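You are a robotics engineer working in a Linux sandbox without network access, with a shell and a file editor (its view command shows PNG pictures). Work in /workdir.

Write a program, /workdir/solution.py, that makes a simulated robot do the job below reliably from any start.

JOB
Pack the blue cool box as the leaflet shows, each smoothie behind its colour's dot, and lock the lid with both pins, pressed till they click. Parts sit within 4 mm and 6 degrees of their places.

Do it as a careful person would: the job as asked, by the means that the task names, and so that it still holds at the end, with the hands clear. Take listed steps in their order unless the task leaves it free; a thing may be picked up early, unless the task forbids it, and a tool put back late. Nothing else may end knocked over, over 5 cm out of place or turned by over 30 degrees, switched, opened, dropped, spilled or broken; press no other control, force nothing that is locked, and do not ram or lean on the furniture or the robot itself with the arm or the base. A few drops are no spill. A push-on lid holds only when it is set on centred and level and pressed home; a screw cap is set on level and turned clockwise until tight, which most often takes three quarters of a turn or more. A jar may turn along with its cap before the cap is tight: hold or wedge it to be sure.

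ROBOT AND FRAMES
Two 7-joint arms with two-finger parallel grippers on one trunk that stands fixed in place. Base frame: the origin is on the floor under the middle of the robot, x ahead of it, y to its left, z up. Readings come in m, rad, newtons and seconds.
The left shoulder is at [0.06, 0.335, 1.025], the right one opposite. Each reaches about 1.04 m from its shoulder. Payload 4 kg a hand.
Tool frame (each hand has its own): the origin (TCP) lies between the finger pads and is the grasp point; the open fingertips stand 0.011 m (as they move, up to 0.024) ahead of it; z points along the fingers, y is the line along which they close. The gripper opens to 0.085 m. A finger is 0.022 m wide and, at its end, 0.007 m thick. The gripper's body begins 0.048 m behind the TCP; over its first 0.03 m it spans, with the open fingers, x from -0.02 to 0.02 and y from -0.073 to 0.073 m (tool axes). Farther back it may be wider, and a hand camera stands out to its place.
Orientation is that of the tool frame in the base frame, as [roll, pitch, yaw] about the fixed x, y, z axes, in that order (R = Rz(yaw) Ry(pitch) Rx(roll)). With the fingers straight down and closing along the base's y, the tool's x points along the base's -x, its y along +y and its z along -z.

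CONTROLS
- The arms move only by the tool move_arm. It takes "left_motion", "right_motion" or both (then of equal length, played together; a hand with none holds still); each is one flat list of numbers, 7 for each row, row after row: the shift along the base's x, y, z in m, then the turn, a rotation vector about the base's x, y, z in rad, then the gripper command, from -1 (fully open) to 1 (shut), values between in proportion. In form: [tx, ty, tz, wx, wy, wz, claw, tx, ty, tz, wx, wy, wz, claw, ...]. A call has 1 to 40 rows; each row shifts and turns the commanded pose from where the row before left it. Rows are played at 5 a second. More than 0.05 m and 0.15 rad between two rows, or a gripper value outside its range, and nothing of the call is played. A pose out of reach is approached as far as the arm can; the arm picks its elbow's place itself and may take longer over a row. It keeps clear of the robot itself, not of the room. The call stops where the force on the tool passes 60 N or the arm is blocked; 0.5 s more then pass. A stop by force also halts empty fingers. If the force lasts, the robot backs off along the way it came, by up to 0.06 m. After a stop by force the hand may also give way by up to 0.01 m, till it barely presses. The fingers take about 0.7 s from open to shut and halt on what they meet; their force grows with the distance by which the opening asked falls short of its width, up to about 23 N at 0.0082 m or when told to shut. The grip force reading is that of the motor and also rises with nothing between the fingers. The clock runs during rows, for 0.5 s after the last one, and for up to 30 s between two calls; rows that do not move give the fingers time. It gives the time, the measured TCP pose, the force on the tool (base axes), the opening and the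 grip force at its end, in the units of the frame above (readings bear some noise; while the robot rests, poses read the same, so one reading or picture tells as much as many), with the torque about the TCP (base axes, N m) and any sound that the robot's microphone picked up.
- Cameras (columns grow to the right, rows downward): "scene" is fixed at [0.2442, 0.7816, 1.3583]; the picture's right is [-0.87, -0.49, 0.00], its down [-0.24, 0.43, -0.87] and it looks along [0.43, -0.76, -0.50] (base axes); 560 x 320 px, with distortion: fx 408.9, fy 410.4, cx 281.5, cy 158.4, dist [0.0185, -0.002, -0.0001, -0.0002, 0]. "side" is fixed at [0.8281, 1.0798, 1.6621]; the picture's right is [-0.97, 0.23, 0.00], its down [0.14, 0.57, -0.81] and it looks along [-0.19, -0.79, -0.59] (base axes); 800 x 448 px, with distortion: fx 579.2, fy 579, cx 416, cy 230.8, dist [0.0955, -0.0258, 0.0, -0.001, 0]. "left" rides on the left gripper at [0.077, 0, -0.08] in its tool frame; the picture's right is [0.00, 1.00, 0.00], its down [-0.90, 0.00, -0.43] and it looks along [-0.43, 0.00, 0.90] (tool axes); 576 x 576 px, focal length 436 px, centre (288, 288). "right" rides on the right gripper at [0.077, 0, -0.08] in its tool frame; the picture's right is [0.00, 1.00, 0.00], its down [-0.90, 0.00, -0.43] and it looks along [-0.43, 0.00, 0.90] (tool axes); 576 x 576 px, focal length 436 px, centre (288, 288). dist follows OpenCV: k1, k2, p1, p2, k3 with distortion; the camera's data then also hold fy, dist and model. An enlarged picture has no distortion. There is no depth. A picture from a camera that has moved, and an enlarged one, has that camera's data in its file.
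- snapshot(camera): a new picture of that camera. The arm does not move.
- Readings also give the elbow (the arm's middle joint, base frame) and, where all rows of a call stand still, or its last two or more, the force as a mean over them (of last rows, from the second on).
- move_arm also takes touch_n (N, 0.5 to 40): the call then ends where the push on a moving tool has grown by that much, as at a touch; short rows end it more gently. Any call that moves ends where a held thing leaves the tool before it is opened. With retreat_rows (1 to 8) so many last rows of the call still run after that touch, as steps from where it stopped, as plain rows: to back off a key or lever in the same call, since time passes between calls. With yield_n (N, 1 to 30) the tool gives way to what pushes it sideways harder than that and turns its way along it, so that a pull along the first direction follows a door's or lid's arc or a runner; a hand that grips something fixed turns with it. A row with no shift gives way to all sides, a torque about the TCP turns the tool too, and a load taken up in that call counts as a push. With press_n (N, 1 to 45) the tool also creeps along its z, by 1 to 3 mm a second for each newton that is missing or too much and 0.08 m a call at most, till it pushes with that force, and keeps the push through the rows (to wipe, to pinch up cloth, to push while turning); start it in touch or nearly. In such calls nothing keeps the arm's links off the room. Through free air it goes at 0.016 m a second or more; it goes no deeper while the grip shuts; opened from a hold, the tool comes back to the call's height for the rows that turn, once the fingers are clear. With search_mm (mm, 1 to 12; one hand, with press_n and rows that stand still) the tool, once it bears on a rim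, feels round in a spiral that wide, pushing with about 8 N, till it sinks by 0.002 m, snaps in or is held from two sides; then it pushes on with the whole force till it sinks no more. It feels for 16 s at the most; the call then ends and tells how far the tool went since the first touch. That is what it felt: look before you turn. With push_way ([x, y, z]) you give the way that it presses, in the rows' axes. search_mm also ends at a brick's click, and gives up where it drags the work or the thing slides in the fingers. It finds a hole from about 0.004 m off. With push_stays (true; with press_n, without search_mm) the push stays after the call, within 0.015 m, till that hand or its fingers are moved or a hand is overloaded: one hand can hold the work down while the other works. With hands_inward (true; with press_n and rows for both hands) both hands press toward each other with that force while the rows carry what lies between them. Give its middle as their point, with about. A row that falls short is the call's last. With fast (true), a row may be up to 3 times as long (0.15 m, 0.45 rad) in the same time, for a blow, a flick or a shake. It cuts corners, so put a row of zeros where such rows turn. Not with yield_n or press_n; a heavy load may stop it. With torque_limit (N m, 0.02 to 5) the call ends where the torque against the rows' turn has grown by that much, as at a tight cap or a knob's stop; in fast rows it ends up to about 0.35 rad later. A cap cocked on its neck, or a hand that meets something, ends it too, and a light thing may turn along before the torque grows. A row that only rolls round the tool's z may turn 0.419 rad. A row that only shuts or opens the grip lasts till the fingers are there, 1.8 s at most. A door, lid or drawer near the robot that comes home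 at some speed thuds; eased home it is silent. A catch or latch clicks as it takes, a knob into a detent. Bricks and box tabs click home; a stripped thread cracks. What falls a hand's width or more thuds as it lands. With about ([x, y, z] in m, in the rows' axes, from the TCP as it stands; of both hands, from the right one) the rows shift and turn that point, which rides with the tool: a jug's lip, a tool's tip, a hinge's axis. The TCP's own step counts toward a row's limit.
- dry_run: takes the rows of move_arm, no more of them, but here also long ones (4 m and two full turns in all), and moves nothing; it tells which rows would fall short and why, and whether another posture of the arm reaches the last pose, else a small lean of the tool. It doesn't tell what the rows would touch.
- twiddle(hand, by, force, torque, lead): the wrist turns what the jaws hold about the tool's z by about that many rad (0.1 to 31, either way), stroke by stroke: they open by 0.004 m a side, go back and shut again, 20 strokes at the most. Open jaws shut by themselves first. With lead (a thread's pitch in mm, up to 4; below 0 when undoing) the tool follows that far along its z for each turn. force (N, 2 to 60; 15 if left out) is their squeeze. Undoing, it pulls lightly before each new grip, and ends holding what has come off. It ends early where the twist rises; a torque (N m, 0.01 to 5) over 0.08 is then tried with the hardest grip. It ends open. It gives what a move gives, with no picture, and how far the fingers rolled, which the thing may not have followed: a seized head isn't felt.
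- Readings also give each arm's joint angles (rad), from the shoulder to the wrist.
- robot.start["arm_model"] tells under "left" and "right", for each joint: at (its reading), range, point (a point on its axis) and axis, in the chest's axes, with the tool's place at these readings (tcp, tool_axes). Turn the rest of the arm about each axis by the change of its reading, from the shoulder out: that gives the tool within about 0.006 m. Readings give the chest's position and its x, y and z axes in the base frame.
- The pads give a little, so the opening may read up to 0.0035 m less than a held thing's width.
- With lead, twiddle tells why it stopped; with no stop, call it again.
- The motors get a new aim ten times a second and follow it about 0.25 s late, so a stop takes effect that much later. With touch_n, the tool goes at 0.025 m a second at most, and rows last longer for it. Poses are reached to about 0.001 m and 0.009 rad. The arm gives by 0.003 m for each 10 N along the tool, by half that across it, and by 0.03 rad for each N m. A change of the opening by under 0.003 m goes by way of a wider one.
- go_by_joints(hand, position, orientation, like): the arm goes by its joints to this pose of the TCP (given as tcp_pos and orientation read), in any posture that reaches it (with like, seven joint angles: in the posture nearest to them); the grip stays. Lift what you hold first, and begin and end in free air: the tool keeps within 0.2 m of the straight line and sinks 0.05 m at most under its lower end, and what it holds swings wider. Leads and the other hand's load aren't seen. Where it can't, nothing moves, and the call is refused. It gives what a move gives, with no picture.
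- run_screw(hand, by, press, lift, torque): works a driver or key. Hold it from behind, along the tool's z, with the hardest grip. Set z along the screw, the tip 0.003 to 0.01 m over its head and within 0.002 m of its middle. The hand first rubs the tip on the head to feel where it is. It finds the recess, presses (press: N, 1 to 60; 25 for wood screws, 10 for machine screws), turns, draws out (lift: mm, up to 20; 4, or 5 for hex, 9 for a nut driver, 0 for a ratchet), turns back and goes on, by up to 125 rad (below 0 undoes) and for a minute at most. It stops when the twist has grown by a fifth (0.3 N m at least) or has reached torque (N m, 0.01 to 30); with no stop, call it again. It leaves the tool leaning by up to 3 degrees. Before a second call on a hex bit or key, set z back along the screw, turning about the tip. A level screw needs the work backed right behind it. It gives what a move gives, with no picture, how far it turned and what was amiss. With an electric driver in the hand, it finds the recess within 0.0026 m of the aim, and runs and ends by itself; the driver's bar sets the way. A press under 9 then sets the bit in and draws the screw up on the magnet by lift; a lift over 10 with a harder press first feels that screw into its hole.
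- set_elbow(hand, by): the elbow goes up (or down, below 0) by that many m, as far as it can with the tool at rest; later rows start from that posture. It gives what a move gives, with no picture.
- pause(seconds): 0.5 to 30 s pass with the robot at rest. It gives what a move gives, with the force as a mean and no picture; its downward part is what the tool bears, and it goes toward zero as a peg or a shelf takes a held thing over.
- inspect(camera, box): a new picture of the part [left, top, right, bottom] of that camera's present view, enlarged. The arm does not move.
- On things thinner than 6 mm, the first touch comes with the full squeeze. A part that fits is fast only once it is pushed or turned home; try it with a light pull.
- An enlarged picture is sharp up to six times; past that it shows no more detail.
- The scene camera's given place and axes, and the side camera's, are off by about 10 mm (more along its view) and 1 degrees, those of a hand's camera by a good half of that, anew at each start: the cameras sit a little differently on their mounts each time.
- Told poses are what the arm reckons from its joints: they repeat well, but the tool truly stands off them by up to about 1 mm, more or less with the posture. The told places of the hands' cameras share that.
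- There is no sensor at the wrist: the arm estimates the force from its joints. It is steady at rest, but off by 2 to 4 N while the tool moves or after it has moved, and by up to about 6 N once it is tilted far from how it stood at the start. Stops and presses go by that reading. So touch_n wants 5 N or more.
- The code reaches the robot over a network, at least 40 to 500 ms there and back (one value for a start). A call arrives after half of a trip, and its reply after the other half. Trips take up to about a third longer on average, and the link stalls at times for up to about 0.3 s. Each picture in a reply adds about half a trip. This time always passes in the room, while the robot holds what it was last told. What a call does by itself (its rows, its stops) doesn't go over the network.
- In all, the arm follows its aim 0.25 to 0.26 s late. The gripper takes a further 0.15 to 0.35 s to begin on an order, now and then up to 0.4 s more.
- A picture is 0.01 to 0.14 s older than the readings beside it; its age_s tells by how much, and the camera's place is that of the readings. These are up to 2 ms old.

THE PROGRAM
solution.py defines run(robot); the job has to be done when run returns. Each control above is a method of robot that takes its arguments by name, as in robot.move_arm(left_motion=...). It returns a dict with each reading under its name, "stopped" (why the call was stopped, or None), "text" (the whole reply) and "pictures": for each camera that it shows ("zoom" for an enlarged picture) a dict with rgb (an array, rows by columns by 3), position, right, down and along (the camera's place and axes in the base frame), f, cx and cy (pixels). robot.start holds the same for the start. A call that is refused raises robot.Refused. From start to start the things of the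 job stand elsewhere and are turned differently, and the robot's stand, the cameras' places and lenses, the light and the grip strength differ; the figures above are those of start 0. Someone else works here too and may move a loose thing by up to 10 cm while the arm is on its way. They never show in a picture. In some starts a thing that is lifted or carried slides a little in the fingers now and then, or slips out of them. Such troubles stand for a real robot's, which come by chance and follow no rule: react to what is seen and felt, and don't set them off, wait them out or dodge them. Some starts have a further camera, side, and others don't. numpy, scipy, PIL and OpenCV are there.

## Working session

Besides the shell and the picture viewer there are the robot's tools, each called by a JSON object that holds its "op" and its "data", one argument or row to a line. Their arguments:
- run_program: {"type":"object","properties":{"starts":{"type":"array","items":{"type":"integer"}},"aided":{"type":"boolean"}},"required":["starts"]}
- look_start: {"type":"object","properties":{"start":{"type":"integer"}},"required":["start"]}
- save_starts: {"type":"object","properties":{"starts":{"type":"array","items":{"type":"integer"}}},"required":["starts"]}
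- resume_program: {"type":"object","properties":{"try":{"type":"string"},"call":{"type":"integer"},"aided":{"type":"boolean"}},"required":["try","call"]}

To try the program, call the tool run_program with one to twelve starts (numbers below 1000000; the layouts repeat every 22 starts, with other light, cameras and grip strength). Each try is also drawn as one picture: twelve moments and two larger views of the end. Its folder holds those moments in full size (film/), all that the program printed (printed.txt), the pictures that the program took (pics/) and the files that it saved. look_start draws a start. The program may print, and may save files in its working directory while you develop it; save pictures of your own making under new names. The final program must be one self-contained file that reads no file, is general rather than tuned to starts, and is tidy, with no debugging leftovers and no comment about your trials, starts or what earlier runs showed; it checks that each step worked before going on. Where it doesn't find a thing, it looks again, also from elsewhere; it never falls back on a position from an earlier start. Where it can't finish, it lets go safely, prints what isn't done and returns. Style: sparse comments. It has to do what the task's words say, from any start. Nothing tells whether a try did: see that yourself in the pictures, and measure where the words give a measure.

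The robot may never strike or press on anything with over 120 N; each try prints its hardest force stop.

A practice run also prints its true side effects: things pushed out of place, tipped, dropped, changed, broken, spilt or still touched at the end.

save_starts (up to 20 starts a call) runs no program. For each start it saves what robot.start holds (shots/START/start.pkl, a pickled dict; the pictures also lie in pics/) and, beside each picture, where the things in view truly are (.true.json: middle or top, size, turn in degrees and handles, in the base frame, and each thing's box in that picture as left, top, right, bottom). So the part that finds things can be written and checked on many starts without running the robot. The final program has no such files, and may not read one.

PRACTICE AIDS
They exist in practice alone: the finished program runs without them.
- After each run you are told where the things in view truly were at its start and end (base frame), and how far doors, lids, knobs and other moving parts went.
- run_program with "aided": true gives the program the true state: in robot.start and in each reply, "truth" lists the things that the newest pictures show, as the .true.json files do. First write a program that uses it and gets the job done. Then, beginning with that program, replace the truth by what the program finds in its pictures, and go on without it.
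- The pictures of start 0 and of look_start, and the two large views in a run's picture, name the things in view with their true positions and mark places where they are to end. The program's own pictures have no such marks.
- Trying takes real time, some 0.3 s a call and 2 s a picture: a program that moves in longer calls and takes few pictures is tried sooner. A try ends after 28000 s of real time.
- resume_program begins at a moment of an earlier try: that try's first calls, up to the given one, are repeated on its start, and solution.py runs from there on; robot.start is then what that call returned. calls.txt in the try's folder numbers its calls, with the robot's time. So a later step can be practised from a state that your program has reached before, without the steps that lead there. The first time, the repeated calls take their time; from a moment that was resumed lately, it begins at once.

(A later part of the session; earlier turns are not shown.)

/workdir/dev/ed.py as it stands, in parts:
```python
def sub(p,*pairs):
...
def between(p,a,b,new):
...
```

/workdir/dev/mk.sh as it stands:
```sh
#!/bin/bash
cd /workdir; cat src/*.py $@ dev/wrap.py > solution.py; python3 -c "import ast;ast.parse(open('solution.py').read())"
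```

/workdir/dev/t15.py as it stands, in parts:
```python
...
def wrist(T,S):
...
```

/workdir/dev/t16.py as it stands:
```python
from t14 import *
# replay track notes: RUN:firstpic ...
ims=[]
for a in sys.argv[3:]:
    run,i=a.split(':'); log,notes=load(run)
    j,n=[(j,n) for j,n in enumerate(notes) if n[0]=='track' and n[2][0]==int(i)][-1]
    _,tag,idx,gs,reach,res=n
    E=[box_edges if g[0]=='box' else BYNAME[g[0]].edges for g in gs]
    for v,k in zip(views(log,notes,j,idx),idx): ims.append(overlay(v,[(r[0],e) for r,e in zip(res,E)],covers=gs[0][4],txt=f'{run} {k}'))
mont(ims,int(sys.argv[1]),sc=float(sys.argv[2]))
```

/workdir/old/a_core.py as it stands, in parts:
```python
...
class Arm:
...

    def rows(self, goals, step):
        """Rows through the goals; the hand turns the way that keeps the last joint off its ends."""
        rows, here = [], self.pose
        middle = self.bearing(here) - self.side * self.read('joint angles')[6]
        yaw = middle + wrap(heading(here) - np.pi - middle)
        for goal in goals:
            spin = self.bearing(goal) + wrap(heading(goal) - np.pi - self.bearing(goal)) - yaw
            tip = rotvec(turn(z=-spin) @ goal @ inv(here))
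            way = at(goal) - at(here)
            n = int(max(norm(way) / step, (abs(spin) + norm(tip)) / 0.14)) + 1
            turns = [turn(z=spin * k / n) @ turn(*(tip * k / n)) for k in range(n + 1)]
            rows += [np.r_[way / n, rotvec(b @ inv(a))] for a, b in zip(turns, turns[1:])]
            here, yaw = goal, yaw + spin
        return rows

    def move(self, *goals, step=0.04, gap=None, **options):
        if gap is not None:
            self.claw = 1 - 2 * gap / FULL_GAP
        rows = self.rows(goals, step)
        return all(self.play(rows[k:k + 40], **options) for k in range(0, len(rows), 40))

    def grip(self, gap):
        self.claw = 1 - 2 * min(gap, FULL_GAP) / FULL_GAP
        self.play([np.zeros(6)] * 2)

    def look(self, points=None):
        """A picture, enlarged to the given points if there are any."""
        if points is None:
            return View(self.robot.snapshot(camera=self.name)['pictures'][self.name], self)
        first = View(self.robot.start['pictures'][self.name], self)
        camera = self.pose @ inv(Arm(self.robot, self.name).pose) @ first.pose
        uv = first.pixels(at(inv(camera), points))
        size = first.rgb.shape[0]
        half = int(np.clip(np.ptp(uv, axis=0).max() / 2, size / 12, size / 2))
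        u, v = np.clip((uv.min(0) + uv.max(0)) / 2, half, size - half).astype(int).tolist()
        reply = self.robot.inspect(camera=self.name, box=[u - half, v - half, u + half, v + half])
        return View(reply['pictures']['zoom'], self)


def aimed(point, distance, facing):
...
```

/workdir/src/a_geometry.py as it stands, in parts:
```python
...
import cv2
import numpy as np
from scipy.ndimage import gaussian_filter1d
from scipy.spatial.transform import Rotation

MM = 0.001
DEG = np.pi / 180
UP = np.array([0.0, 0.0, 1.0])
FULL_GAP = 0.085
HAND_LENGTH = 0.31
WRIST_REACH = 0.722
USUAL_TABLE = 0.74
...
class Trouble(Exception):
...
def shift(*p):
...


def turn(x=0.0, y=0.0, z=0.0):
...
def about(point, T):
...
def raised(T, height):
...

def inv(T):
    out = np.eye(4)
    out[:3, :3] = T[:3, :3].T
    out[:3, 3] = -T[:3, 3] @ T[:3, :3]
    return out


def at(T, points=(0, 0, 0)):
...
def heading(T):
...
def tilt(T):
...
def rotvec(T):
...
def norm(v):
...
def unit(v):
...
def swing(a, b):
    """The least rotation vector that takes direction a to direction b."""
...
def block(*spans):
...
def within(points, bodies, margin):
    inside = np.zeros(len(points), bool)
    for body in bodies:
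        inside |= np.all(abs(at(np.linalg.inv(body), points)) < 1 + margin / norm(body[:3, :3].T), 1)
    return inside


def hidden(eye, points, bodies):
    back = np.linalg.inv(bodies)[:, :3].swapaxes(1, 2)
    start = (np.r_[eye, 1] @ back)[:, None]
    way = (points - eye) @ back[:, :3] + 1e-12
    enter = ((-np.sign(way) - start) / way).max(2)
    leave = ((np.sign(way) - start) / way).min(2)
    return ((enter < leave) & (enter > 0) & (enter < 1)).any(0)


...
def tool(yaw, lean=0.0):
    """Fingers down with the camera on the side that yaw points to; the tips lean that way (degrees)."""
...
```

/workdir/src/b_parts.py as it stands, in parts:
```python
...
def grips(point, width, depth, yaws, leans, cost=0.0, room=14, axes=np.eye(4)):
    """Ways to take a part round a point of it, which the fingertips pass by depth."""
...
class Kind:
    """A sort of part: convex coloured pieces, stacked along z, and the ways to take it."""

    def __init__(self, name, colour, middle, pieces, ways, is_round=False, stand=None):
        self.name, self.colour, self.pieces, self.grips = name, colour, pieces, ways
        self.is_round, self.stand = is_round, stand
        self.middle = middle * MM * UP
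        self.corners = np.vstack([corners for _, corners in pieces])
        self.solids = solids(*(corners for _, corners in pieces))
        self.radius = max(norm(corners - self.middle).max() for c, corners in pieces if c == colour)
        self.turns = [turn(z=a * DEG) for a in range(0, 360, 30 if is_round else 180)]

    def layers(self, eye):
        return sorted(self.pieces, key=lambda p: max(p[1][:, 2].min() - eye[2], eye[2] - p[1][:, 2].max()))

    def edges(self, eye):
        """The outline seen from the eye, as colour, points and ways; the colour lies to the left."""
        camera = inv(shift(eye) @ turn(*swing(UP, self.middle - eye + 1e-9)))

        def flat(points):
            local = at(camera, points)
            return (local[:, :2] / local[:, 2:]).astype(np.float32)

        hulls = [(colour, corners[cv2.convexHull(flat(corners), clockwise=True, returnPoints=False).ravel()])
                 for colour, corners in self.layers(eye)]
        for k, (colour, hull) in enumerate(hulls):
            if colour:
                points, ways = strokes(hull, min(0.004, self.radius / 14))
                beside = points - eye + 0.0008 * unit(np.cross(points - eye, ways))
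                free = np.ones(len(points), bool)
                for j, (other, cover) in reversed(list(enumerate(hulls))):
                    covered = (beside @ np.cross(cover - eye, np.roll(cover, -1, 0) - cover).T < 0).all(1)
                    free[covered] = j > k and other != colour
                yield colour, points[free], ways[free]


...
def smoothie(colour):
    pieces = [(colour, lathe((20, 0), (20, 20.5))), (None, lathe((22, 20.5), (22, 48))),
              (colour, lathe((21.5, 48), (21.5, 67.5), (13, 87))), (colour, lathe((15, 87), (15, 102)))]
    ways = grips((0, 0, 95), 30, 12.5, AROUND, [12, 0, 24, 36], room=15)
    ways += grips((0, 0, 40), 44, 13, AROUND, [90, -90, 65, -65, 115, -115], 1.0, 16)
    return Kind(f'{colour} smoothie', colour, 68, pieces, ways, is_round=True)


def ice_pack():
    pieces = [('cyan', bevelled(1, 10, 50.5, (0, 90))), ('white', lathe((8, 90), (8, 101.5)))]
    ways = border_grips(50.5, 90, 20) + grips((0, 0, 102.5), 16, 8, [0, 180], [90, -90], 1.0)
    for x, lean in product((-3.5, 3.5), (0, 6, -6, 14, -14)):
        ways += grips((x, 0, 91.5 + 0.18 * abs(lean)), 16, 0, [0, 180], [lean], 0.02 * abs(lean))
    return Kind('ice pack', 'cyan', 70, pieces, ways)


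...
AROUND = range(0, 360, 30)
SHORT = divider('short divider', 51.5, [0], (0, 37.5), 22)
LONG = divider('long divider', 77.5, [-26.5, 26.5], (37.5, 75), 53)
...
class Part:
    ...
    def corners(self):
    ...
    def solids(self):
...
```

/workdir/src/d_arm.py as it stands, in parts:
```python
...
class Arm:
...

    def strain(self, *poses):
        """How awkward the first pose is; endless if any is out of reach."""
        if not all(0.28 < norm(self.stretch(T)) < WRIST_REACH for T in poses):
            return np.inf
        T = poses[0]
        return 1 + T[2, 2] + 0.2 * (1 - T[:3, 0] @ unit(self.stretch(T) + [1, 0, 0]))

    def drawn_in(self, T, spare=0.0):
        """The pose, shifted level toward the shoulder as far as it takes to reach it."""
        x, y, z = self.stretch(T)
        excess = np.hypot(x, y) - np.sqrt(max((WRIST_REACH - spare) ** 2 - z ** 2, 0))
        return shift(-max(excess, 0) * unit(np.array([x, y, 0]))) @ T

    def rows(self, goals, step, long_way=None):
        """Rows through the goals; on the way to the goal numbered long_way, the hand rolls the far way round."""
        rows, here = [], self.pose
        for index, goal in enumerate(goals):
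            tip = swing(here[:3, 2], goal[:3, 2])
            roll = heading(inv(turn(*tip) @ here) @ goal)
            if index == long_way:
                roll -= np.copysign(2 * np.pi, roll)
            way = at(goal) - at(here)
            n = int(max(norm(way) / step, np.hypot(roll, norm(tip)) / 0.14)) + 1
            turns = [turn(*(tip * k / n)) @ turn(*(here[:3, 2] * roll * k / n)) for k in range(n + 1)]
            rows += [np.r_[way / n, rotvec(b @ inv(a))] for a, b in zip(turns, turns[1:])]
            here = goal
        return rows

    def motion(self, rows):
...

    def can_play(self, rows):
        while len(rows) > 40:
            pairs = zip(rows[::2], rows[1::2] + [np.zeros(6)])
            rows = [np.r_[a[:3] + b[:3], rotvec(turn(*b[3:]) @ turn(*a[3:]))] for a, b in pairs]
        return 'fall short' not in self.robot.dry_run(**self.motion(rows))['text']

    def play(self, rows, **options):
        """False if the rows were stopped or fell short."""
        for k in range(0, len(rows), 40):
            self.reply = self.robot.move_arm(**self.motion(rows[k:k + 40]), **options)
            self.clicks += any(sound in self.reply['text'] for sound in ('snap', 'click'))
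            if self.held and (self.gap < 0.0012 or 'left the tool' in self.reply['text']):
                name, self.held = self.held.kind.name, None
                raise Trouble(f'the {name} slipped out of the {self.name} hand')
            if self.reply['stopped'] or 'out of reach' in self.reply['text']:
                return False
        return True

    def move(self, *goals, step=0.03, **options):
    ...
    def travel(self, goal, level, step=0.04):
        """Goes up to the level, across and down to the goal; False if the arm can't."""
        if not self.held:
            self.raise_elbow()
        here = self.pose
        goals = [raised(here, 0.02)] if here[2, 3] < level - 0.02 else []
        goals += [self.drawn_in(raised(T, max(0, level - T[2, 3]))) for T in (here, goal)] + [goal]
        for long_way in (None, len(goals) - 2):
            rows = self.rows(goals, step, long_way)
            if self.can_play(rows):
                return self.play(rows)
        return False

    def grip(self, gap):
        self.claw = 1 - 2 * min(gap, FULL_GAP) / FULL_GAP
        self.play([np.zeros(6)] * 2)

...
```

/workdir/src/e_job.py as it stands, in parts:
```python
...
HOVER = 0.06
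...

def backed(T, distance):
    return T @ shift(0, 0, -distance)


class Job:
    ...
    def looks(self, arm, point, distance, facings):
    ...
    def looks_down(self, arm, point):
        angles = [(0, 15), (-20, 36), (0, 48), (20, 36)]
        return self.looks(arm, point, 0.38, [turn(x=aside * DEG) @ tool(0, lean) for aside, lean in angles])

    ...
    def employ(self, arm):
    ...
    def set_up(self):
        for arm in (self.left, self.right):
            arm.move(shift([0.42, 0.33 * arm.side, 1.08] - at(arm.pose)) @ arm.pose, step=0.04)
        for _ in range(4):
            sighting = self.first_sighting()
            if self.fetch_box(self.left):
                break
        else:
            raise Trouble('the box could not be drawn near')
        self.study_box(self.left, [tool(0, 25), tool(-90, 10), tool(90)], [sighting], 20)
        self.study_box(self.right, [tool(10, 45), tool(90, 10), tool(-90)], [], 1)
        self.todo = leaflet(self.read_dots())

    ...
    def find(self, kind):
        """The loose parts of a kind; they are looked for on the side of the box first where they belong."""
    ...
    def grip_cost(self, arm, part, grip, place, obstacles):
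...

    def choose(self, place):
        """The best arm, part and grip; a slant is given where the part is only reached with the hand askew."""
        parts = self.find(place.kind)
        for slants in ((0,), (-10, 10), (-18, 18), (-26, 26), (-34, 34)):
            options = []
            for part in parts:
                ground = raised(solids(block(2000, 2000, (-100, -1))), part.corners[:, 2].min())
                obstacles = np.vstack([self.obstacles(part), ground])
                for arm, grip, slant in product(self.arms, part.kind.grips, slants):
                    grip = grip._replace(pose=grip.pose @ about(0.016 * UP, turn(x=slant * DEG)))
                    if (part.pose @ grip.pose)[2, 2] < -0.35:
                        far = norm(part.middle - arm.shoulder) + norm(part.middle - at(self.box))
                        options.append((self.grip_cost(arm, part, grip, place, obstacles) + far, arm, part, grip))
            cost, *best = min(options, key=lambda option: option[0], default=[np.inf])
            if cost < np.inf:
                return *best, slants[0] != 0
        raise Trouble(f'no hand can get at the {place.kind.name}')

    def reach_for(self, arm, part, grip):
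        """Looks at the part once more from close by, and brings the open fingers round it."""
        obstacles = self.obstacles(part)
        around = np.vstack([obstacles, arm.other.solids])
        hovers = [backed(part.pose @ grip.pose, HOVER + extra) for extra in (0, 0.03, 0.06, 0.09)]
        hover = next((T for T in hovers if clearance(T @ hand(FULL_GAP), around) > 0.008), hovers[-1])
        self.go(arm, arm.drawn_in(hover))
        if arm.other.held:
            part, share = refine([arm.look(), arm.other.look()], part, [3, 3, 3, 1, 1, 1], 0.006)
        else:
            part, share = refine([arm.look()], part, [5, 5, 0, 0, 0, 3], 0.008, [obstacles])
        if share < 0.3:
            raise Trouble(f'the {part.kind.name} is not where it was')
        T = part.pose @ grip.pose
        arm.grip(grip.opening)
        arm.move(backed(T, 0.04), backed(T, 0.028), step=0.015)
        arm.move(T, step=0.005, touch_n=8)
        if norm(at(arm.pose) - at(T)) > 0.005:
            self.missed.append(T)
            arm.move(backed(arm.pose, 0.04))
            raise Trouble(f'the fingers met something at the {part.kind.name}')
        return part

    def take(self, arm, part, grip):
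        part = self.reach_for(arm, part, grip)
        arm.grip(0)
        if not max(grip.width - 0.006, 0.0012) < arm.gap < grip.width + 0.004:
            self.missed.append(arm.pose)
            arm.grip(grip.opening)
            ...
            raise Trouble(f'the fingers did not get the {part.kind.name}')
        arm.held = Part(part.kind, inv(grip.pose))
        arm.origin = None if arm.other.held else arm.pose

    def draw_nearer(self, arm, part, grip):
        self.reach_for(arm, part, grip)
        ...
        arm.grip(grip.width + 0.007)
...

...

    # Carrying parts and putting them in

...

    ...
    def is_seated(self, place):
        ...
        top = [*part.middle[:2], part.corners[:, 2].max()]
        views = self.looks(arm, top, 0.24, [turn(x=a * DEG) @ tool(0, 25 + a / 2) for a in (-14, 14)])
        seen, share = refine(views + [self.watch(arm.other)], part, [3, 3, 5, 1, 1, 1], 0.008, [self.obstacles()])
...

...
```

```bash
cd /workdir/dev && python3 - <<'E'
from ed import *
between('src/a_geometry.py','def inv(T):','def at(','')
sub('src/a_geometry.py','import numpy as np\n','import numpy as np\nfrom numpy.linalg import inv\n','np.linalg.inv(body)','inv(body)','np.linalg.inv(bodies)','inv(bodies)',
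'HAND_LENGTH = 0.31\n','UPPER_ARM = 0.4208\nFOREARM = 0.3143\nHAND_LENGTH = 0.31\n')
sub('src/b_parts.py','''    """A sort of part: convex coloured pieces, stacked along z, and the ways to take it."""

    def __init__(self, name, colour, middle, pieces, ways, is_round=False, stand=None):''','''    """A sort of part: convex coloured pieces, stacked along z, and the ways to take it.

    stand is the rack that it comes in; below the height gloss, its walls mirror when seen from above.
    """

    def __init__(self, name, colour, middle, pieces, ways, is_round=False, stand=None, gloss=-1):''',
"self.is_round, self.stand = is_round, stand","self.is_round, self.stand, self.gloss = is_round, stand, gloss * MM",
"free = np.ones(len(points), bool)\n","free = np.ones(len(points), bool)\n",
"                yield colour, points[free], ways[free]","""                free &= (points[:, 2] > self.gloss) | (unit(eye - points)[:, 2] < 0.85)
                yield colour, points[free], ways[free]""",
"colour, 68, pieces, ways, is_round=True)","colour, 68, pieces, ways, is_round=True, gloss=66)",
"grips((0, 0, 102.5), 16, 8, [0, 180], [90, -90], 1.0)","grips((0, 0, 102.5), 16, 8, range(0, 360, 15), [90, -90], 1.0)",
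"(0, 37.5), 22)","(0, 37.5), 27)")
between('src/d_arm.py','    def strain(','    def drawn_in(','''    def wrist(self, T):
        """The angles of the last three joints in a pose, with the elbow at its highest."""
        stretch = self.stretch(T)
        hinge = unit(np.cross(UP, stretch))
        bend = (norm(stretch) ** 2 + FOREARM ** 2 - UPPER_ARM ** 2) / (2 * norm(stretch) * FOREARM)
        forearm = at(turn(*hinge * np.arccos(np.clip(bend, -1, 1))), unit(stretch))
        R = np.array([np.cross(hinge, forearm), hinge, forearm]) @ T[:3, :3]
        return np.array([np.arctan2(R[1, 2], R[0, 2]), tilt(R), np.arctan2(-R[2, 1], R[2, 0])])

    def strain(self, *poses):
        """How awkward the first pose is; endless if any is out of reach."""
        if not all(0.28 < norm(self.stretch(T)) < WRIST_REACH for T in poses):
            return np.inf
        twist, bend, roll = abs(self.wrist(poses[0]))
        if twist > 2.3 or not 0.3 < bend < 1.95 or roll > 2.75:
            return np.inf
        return 1 + poses[0][2, 2] + 0.05 * roll ** 2 + 2 * max(0, 0.6 - bend)

''')
between('src/d_arm.py','    def rows(','            way = at(goal)','''    def rows(self, goals, step):
        """Rows through the goals; the hand rolls the way round that its joints allow."""
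        rows, here = [], self.pose
        for goal in goals:
            tip = swing(here[:3, 2], goal[:3, 2])
            roll = heading(inv(turn(*tip) @ here) @ goal)
            expected = (self.wrist(goal) - self.wrist(here)) @ [0.6, 0, 1]
            roll += 2 * np.pi * round((expected - roll) / (2 * np.pi))
''')
between('src/d_arm.py','    def can_play(','    def play(','''    def rehearse(self, rows):
        while len(rows) > 40:
            pairs = zip(rows[::2], rows[1::2] + [np.zeros(6)])
            rows = [np.r_[a[:3] + b[:3], rotvec(turn(*b[3:]) @ turn(*a[3:]))] for a, b in pairs]
        return self.robot.dry_run(**self.motion(rows))['text']

''')
between('src/d_arm.py','        for long_way in','    def grip(','''        rows = self.rows(goals, step)
        verdict = self.rehearse(rows)
        if 'fall short' not in verdict:
            return self.play(rows)
        if 'another posture' not in verdict or self.strain(self.drawn_in(goal, 0.001)) == np.inf:
            return False
        self.move(*goals[:-3], self.drawn_in(raised(goals[-3], 0.06)), step=step)
        return self.change_posture(self.drawn_in(raised(goals[-2], 0.06), 0.01)) and self.move(*goals[-2:], step=step)

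    def change_posture(self, goal):
        angles = Rotation.from_matrix(goal[:3, :3]).as_euler('xyz')
        x, y, _ = self.stretch(goal)
        like = np.r_[np.arctan2(-y, x), 0.5, 0, 1.4, self.wrist(goal)]
        try:
            self.reply = self.robot.go_by_joints(hand=self.name, position=at(goal).tolist(),
                                                 orientation=angles.tolist(), like=like.tolist())
        except self.robot.Refused:
            return False
        return not self.reply['stopped']

''')
sub('src/e_job.py',"""        angles = [(0, 15), (-20, 36), (0, 48), (20, 36)]
        return self.looks(arm, point, 0.38, [turn(x=aside * DEG) @ tool(0, lean) for aside, lean in angles])""",
"""        return self.looks(arm, point, 0.38, [rolled(17, roll * arm.side) for roll in (105, 0, -105)])""",
"def backed(T, distance):","""def rolled(lean, roll):
    return tool(0, lean) @ turn(z=-roll * DEG)


def backed(T, distance):""",
"[tool(10, 45), tool(90, 10), tool(-90)]","[tool(10, 30), tool(90, 10), tool(-90)]",
"[turn(x=a * DEG) @ tool(0, 25 + a / 2) for a in (-14, 14)]","[rolled(20, roll) for roll in (-35, 35)]")
between('src/e_job.py','    def choose(','    def reach_for(','''    def choose(self, place):
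        """The best arm, part and grip, and the slant of the hand where it doesn't get there squarely."""
        parts = self.find(place.kind)
        for slants in ((0,), (-10, 10), (-18, 18), (-26, 26), (-34, 34)):
            options = []
            for part in parts:
                ground = raised(solids(block(2000, 2000, (-100, -1))), part.corners[:, 2].min())
                obstacles = np.vstack([self.obstacles(part), ground])
                for arm, grip, slant in product(self.arms, part.kind.grips, slants):
                    grip = slanted(grip, slant)
                    if (part.pose @ grip.pose)[2, 2] < -0.35:
                        far = norm(part.middle - arm.shoulder) + norm(part.middle - at(self.box))
                        cost = far + self.grip_cost(arm, part, grip, place, obstacles)
                        options.append((cost, arm, part, grip, slant))
            cost, *best = min(options, key=lambda option: option[0], default=[np.inf])
            if cost < np.inf:
                return best
        raise Trouble(f'no hand can get at the {place.kind.name}')

''')
sub('src/e_job.py',"def backed(T, distance):","""def slanted(grip, slant):
    return grip._replace(pose=grip.pose @ about(0.016 * UP, turn(x=slant * DEG)))


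def backed(T, distance):""",
"    def take(self, arm, part, grip):","    def take(self, arm, part, grip, slant=0):",
"Part(part.kind, inv(grip.pose))","Part(part.kind, inv(slanted(grip, -slant).pose))")
between('src/e_job.py','    def draw_nearer(','    # Carrying','''    def draw_nearer(self, arm, part, grip, pull):
        self.reach_for(arm, part, grip)
        arm.grip(grip.width + 0.007)
        arm.move(shift(pull) @ arm.pose, step=0.005, touch_n=20)
        arm.grip(grip.opening)
        arm.move(backed(arm.pose, HOVER))
        arm.grip(FULL_GAP)

    def pick(self, place):
        for _ in range(3):
            arm, part, grip, slant = self.choose(place)
            self.employ(arm)
            square = backed(part.pose @ slanted(grip, -slant).pose, HOVER)
            pull = at(arm.drawn_in(square, 0.02)) - at(square)
            too_far = slant and norm(pull) > 0.015
            if too_far:
                self.draw_nearer(arm, part, grip, pull)
            else:
                self.take(arm, part, grip, slant)
            self.loose.remove(part)
            if not too_far:
                return
        raise Trouble(f'the {place.kind.name} stays out of reach')

''')
E
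cat > drop.py <<'E'


import random as _rd
_drop=dict(done=set(),rng=None)
def HOOK(s,name,kw,tag):
    """Test only: opens the hand part-way through the first carry of some parts."""
    j=s.job
    if _drop['rng'] is None: _drop['rng']=_rd.Random(int(s.start['pictures']['left']['rgb'].sum())+SEED)
    R=_drop['rng']
    if name!='move_arm' or tag!='insert/carry' or len(j.todo) in _drop['done']: return None
    _drop['done'].add(len(j.todo))
    if R.random()>PROB.get(j.todo[0].kind.name.split()[-1],0): return None
    key=[k for k in kw if 'motion' in k][0]; rows=np.reshape(kw[key],(-1,7))
    n=R.randint(3,max(4,int(len(rows)*FRAC)))
    rows=np.vstack([rows[:n],np.zeros((3,7))]); rows[n:,6]=-1
    print('INJECTED DROP',j.todo[0].kind.name,n)
    r=dict(s._r.move_arm(**{key:rows.ravel().tolist()})); r['text']+='\nleft the tool'
    return r
E
cat > p1.py <<'E'

SEED=1; FRAC=.8; PROB=dict(divider=.5,pack=.7,smoothie=.3,lid=.7,pin=.7)
E
cat > /workdir/dev/sm.sh <<'E'
#!/bin/bash
for p in /workdir/runs/$1_start*; do echo -n "## $(basename $p) leant $(grep -c leant $p/printed.txt) dry $(grep -c DRY $p/printed.txt) search $(grep -c search_mm $p/printed.txt) snaps $(grep -c 'heard: snap' $p/printed.txt): "; grep -v -e '^ ' -e '^CAL' -e '^=====' -e 'SEATED' -e '^FIND' $p/printed.txt | cut -c1-110 | sed 's/; looking again.//; s/  */ /g; s/ out of the .* hand//; s/^the //' | uniq -c | sed -e 's/^ *1 //; s/^ *//' | tr '\n' '|'; echo; done
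E
chmod +x sm.sh; ./mk.sh dev/p1.py dev/drop.py; python3 t16.py 3 .9 011_start5:89; python3 t8.py 2 | grep smoo | cut -c1-170
```

```text
2 41 green smoothie 0.73 0.97 [ 0.7  0.3 -0.5] [-0.1 -0.4 -0. ] box [ 0.  -0.1  0.1] rel err [ 0.4 -0.4  0.7] tilt 0.5/0
2 45 green smoothie 0.74 0.89 [0.5 0.3 0.3] [ 0.1 -0.5  0. ] box [-0.4  0.1 -0.2] rel err [ 0.5 -0.6  0.8] tilt 0.2/0
2 49 yellow smoothi 0.70 0.98 [-0.3  0.6 -0.8] [0.1 0.1 0. ] box [ 0.1 -0.2  0.2] rel err [ 1.  -0.4 -0.2] tilt 0.2/0
2 53 yellow smoothi 0.60 0.88 [ 1.2  0.2 -0.7] [-0.  -1.1 -0. ] box [-0.5 -0.2  0.3] rel err [ 1.1 -0.2  0.4] tilt 1.1/0
2 57 purple smoothi 0.61 0.98 [ 0.5  0.2 -1. ] [-0.1 -1.2 -0. ] box [-0.3  0.1  0.3] rel err [0.3 0.  0.9] tilt 1.2/0
2 61 purple smoothi 0.51 0.88 [0.7 0.3 0.6] [ 0.  -0.3  0. ] box [-0.2 -0.1  0.1] rel err [1.2 0.1 0.1] tilt 0.4/1
```

{"op": "run_program", "data": {
  "starts": [0,4,7,11],
  "aided": true
}}

```text
start 0: the program ran to its end; ended at 612 s after 309 calls; force stops 0; side effects: none; picture: runs/012_start0/film.png
truly, at the start (base frame, m): blue cool box middle [0.812, -0.005, 0.801], turned -96.0 degrees; short divider middle [0.589, 0.356, 0.785], turned -89.0 degrees; short divider middle [0.592, 0.22, 0.785], turned -89.0 degrees; long divider middle [0.546, 0.287, 0.785], turned -89.0 degrees; ice pack middle [0.64, 0.357, 0.799], turned 1.0 degrees; ice pack middle [0.643, 0.221, 0.799], turned 1.0 degrees; green smoothie bottle middle [0.583, -0.222, 0.799], turned -94.0 degrees; green smoothie bottle middle [0.668, -0.228, 0.799], turned -94.0 degrees; yellow smoothie bottle middle [0.577, -0.307, 0.799], turned -94.0 degrees; yellow smoothie bottle middle [0.662, -0.313, 0.799], turned -94.0 degrees; purple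 smoothie bottle middle [0.572, -0.392, 0.799], turned -94.0 degrees; purple smoothie bottle middle [0.656, -0.398, 0.799], turned -94.0 degrees; cool box lid middle [0.774, 0.292, 0.772], turned -89.0 degrees; locking pin middle [0.766, -0.263, 0.766], turned -94.0 degrees; locking pin middle [0.761, -0.333, 0.766], turned -94.0 degrees; yellow packing board middle [0.692, 0.29, 0.751], turned -89.0 degrees
truly, at the end (base frame, m): blue cool box middle [0.587, -0.019, 0.801], turned -90.0 degrees; short divider middle [0.587, -0.046, 0.79], turned -180.0 degrees; short divider middle [0.569, 0.217, 0.789], turned -89.0 degrees; long divider middle [0.745, 0.085, 0.746], turned -123.0 degrees; ice pack middle [0.64, 0.357, 0.799], turned 1.0 degrees; ice pack middle [0.643, 0.221, 0.799], turned 1.0 degrees; green smoothie bottle middle [0.583, -0.222, 0.799], turned -94.0 degrees; green smoothie bottle middle [0.668, -0.228, 0.799], turned -94.0 degrees; yellow smoothie bottle middle [0.577, -0.307, 0.799], turned -94.0 degrees; yellow smoothie bottle middle [0.662, -0.313, 0.799], turned -94.0 degrees; purple smoothie bottle middle [0.572, -0.392, 0.799], turned -94.0 degrees; purple smoothie bottle middle [0.656, -0.398, 0.799], turned -94.0 degrees; cool box lid middle [0.774, 0.292, 0.772], turned -89.0 degrees; locking pin middle [0.766, -0.263, 0.766], turned -94.0 degrees; locking pin middle [0.761, -0.333, 0.766], turned -94.0 degrees; yellow packing board middle [0.692, 0.29, 0.751], turned -89.0 degrees
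                                                                                                                                                                                                                                                                                                                                                                                                                                                                                                                                                                                                                                                                                                                                                                                                                                                                                                                                                                                                                                                                                                                                                                                                                                                                                                                                                                                                                                                                                                                                                                                                                                                                                                                                                                                                                                                                                                                                                                                                                                                                                                                                                                                                                                                                                                                                                                                                                                                                                                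                                                                                                end

start 4: the program ran to its end; ended at 656 s after 320 calls; force stops 0; side effects: none; picture: runs/012_start4/film.png
truly, at the start (base frame, m): blue cool box middle [0.79, -0.024, 0.801], turned -89.0 degrees; short divider middle [0.585, 0.326, 0.785], turned -92.0 degrees; short divider middle [0.581, 0.19, 0.785], turned -92.0 degrees; long divider middle [0.538, 0.26, 0.785], turned -92.0 degrees; ice pack middle [0.636, 0.325, 0.799], turned -2.0 degrees; ice pack middle [0.631, 0.189, 0.799], turned -2.0 degrees; green smoothie bottle middle [0.595, -0.241, 0.799], turned -88.0 degrees; green smoothie bottle middle [0.679, -0.238, 0.799], turned -88.0 degrees; yellow smoothie bottle middle [0.598, -0.326, 0.799], turned -88.0 degrees; yellow smoothie bottle middle [0.683, -0.323, 0.799], turned -88.0 degrees; purple smoothie bottle middle [0.601, -0.411, 0.799], turned -88.0 degrees; purple smoothie bottle middle [0.686, -0.408, 0.799], turned -88.0 degrees; cool box lid middle [0.765, 0.252, 0.772], turned -92.0 degrees; locking pin middle [0.781, -0.262, 0.766], turned -88.0 degrees; locking pin middle [0.783, -0.332, 0.766], turned -88.0 degrees; cream packing board middle [0.713, -0.324, 0.751], turned -88.0 degrees
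truly, at the end (base frame, m): blue cool box middle [0.588, -0.019, 0.801], turned -90.0 degrees; short divider middle [0.588, -0.046, 0.79], turned -180.0 degrees; short divider middle [0.581, 0.009, 0.754], turned -93.0 degrees; long divider middle [0.539, 0.246, 0.785], turned -92.0 degrees; ice pack middle [0.636, 0.325, 0.799], turned -2.0 degrees; ice pack middle [0.632, 0.189, 0.799], turned -2.0 degrees; green smoothie bottle middle [0.595, -0.241, 0.799], turned -88.0 degrees; green smoothie bottle middle [0.679, -0.238, 0.799], turned -88.0 degrees; yellow smoothie bottle middle [0.598, -0.326, 0.799], turned -88.0 degrees; yellow smoothie bottle middle [0.683, -0.323, 0.799], turned -88.0 degrees; purple smoothie bottle middle [0.601, -0.411, 0.799], turned -88.0 degrees; purple smoothie bottle middle [0.686, -0.408, 0.799], turned -88.0 degrees; cool box lid middle [0.766, 0.253, 0.772], turned -92.0 degrees; locking pin middle [0.781, -0.262, 0.766], turned -88.0 degrees; locking pin middle [0.783, -0.332, 0.766], turned -88.0 degrees; yellow packing board middle [0.684, 0.255, 0.751], turned -92.0 degrees
                                                                                                                                                                                                                                                                                                                                                                                                                                                                                                                                                                                                                                                                                                                                                                                                                                                                                                                                                                                                                                                                                                                                                                                                                                                                                                           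                                                                                                                                                                                                                                                                                                                                                                                                                                                                                                                                                                                                                                                                                                                                                                                                                                                                                                                                                                                                                                                                                                                                                                                                                                                                                     end

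start 7: the program ran to its end; ended at 480 s after 271 calls; force stops 0; side effects: none; picture: runs/012_start7/film.png
truly, at the start (base frame, m): blue cool box middle [0.752, -0.015, 0.801], turned -113.0 degrees; short divider middle [0.593, 0.361, 0.785], turned -89.0 degrees; short divider middle [0.595, 0.225, 0.785], turned -89.0 degrees; long divider middle [0.549, 0.292, 0.785], turned -89.0 degrees; ice pack middle [0.644, 0.362, 0.799], turned 1.0 degrees; ice pack middle [0.646, 0.226, 0.799], turned 1.0 degrees; green smoothie bottle middle [0.601, -0.242, 0.799], turned -87.0 degrees; green smoothie bottle middle [0.686, -0.238, 0.799], turned -87.0 degrees; yellow smoothie bottle middle [0.605, -0.327, 0.799], turned -87.0 degrees; yellow smoothie bottle middle [0.69, -0.323, 0.799], turned -87.0 degrees; purple smoothie bottle middle [0.609, -0.412, 0.799], turned -87.0 degrees; purple smoothie bottle middle [0.694, -0.408, 0.799], turned -87.0 degrees; cool box lid middle [0.777, 0.297, 0.772], turned -89.0 degrees; locking pin middle [0.787, -0.261, 0.766], turned -87.0 degrees; locking pin middle [0.791, -0.331, 0.766], turned -87.0 degrees; yellow packing board middle [0.695, 0.295, 0.751], turned -89.0 degrees
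truly, at the end (base frame, m): blue cool box middle [0.587, -0.019, 0.801], turned -90.0 degrees; short divider middle [0.587, -0.046, 0.79], turned -180.0 degrees; short divider middle [0.537, 0.143, 0.748], turned -159.0 degrees; long divider middle [0.549, 0.292, 0.785], turned -89.0 degrees; ice pack middle [0.644, 0.362, 0.799], turned 1.0 degrees; ice pack middle [0.646, 0.226, 0.799], turned 1.0 degrees; green smoothie bottle middle [0.601, -0.242, 0.799], turned -87.0 degrees; green smoothie bottle middle [0.686, -0.238, 0.799], turned -87.0 degrees; yellow smoothie bottle middle [0.605, -0.327, 0.799], turned -87.0 degrees; yellow smoothie bottle middle [0.69, -0.323, 0.799], turned -87.0 degrees; purple smoothie bottle middle [0.609, -0.412, 0.799], turned -87.0 degrees; purple smoothie bottle middle [0.694, -0.408, 0.799], turned -87.0 degrees; cool box lid middle [0.777, 0.297, 0.772], turned -89.0 degrees; locking pin middle [0.787, -0.261, 0.766], turned -87.0 degrees; locking pin middle [0.791, -0.331, 0.766], turned -87.0 degrees; yellow packing board middle [0.695, 0.295, 0.751], turned -89.0 degrees
                                                                                                                                                                                                                                                                                                                                                                                                                                                                                                                                                                                                                                                                                                                                                                                                                                                                                                                                                                                                                                                                                                                                                                                                                                                                                                             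                                                                                                                                                                                                                                                                                                                                                                                                                                                                                                                                                                                                                                                                                                                                                                                                                                                                                                                                                                                                                                                                                                                                                                                                                                                                                   end

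start 11: the program ran to its end; ended at 702 s after 512 calls; force stops 0; side effects: none; picture: runs/012_start11/film.png
truly, at the start (base frame, m): blue cool box middle [0.791, -0.023, 0.801], turned -79.0 degrees; short divider middle [0.613, 0.375, 0.785], turned -100.0 degrees; short divider middle [0.59, 0.241, 0.785], turned -100.0 degrees; long divider middle [0.557, 0.316, 0.785], turned -100.0 degrees; ice pack middle [0.663, 0.367, 0.799], turned -10.0 degrees; ice pack middle [0.64, 0.233, 0.799], turned -10.0 degrees; green smoothie bottle middle [0.569, -0.238, 0.799], turned -88.0 degrees; green smoothie bottle middle [0.654, -0.236, 0.799], turned -88.0 degrees; yellow smoothie bottle middle [0.571, -0.323, 0.799], turned -88.0 degrees; yellow smoothie bottle middle [0.656, -0.321, 0.799], turned -88.0 degrees; purple smoothie bottle middle [0.574, -0.408, 0.799], turned -88.0 degrees; purple smoothie bottle middle [0.659, -0.406, 0.799], turned -88.0 degrees; cool box lid middle [0.782, 0.277, 0.772], turned -100.0 degrees; locking pin middle [0.755, -0.261, 0.766], turned -88.0 degrees; locking pin middle [0.757, -0.331, 0.766], turned -88.0 degrees; yellow packing board middle [0.701, 0.291, 0.751], turned -100.0 degrees
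truly, at the end (base frame, m): blue cool box middle [0.584, -0.02, 0.801], turned -90.0 degrees; short divider middle [0.584, 0.006, 0.79], turned 180.0 degrees; short divider middle [0.584, -0.046, 0.79], turned 180.0 degrees; long divider middle [0.584, -0.02, 0.79], turned 90.0 degrees; ice pack middle [0.584, 0.075, 0.804], turned -90.0 degrees; ice pack middle [0.585, -0.114, 0.804], turned -90.0 degrees; green smoothie bottle middle [0.557, 0.034, 0.804], turned -88.0 degrees; green smoothie bottle middle [0.61, 0.034, 0.804], turned -59.0 degrees; yellow smoothie bottle middle [0.557, -0.019, 0.804], turned -89.0 degrees; yellow smoothie bottle middle [0.61, -0.02, 0.804], turned -89.0 degrees; purple smoothie bottle middle [0.557, -0.072, 0.804], turned -88.0 degrees; purple smoothie bottle middle [0.611, -0.073, 0.804], turned -89.0 degrees; cool box lid middle [0.583, -0.02, 0.881], turned 90.0 degrees; locking pin middle [0.51, -0.02, 0.867], turned -88.0 degrees; locking pin middle [0.657, -0.02, 0.867], turned -89.0 degrees
                                                                                                                                                                                                                                                                                                                                                                                                                                                                                                                                                                                                                                                                                                                                                                                                                                                                                                                                                                                                                                                                                                                                                                                                                                                                                                                                                                                               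                                                                                                                                                                                                                                                                                                                                                                                                                                                                                                                                                                                                                                                                                                                                                                                                                                                                                                                                                                                                                                                                                                                                                                                                 end
```

```bash
cd /workdir && ls && wc -l src/*.py && dev/sm.sh 012
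```

```text
dev
old
pics
runs
shots
solution.py
src
start0
  178 src/a_geometry.py
  148 src/b_parts.py
  293 src/c_vision.py
  167 src/d_arm.py
  493 src/e_job.py
 1279 total
## 012_start0 leant 0 dry 7 search 0 snaps 0: INJECTED DROP short divider 3|short divider slipped|INJECTED DROP short divider 11|short divider slipped|6 right arm cannot get to where it is needed|Stopped: the short divider could not be put in its place. Not done: short divider, long divider, ice pack, ice|CPU 169.328869428|
## 012_start11 leant 0 dry 0 search 0 snaps 2: JUMP [-1.1 0.4 1.3] [ 0.1 0.2 -0. ]|INJECTED DROP lid 14|lid slipped|The cool box is packed and both pins have clicked.|CPU 31.843100547000002|
## 012_start4 leant 0 dry 2 search 3 snaps 0: INJECTED DROP short divider 3|short divider slipped|INJECTED DROP short divider 13|short divider slipped|fingers did not get the short divider|short divider does not go in|2 no hand can get at the short divider|2 short divider is not where it was|Stopped: the short divider could not be put in its place. Not done: short divider, long divider, ice pack, ice|CPU 146.033275404|
## 012_start7 leant 0 dry 1 search 0 snaps 0: INJECTED DROP short divider 9|short divider slipped|2 fingers met something at the short divider|3 no hand can get at the short divider|fingers met something at the short divider|no hand can get at the short divider|Stopped: the short divider could not be put in its place. Not done: short divider, long divider, ice pack, ice|CPU 117.232197828|
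```

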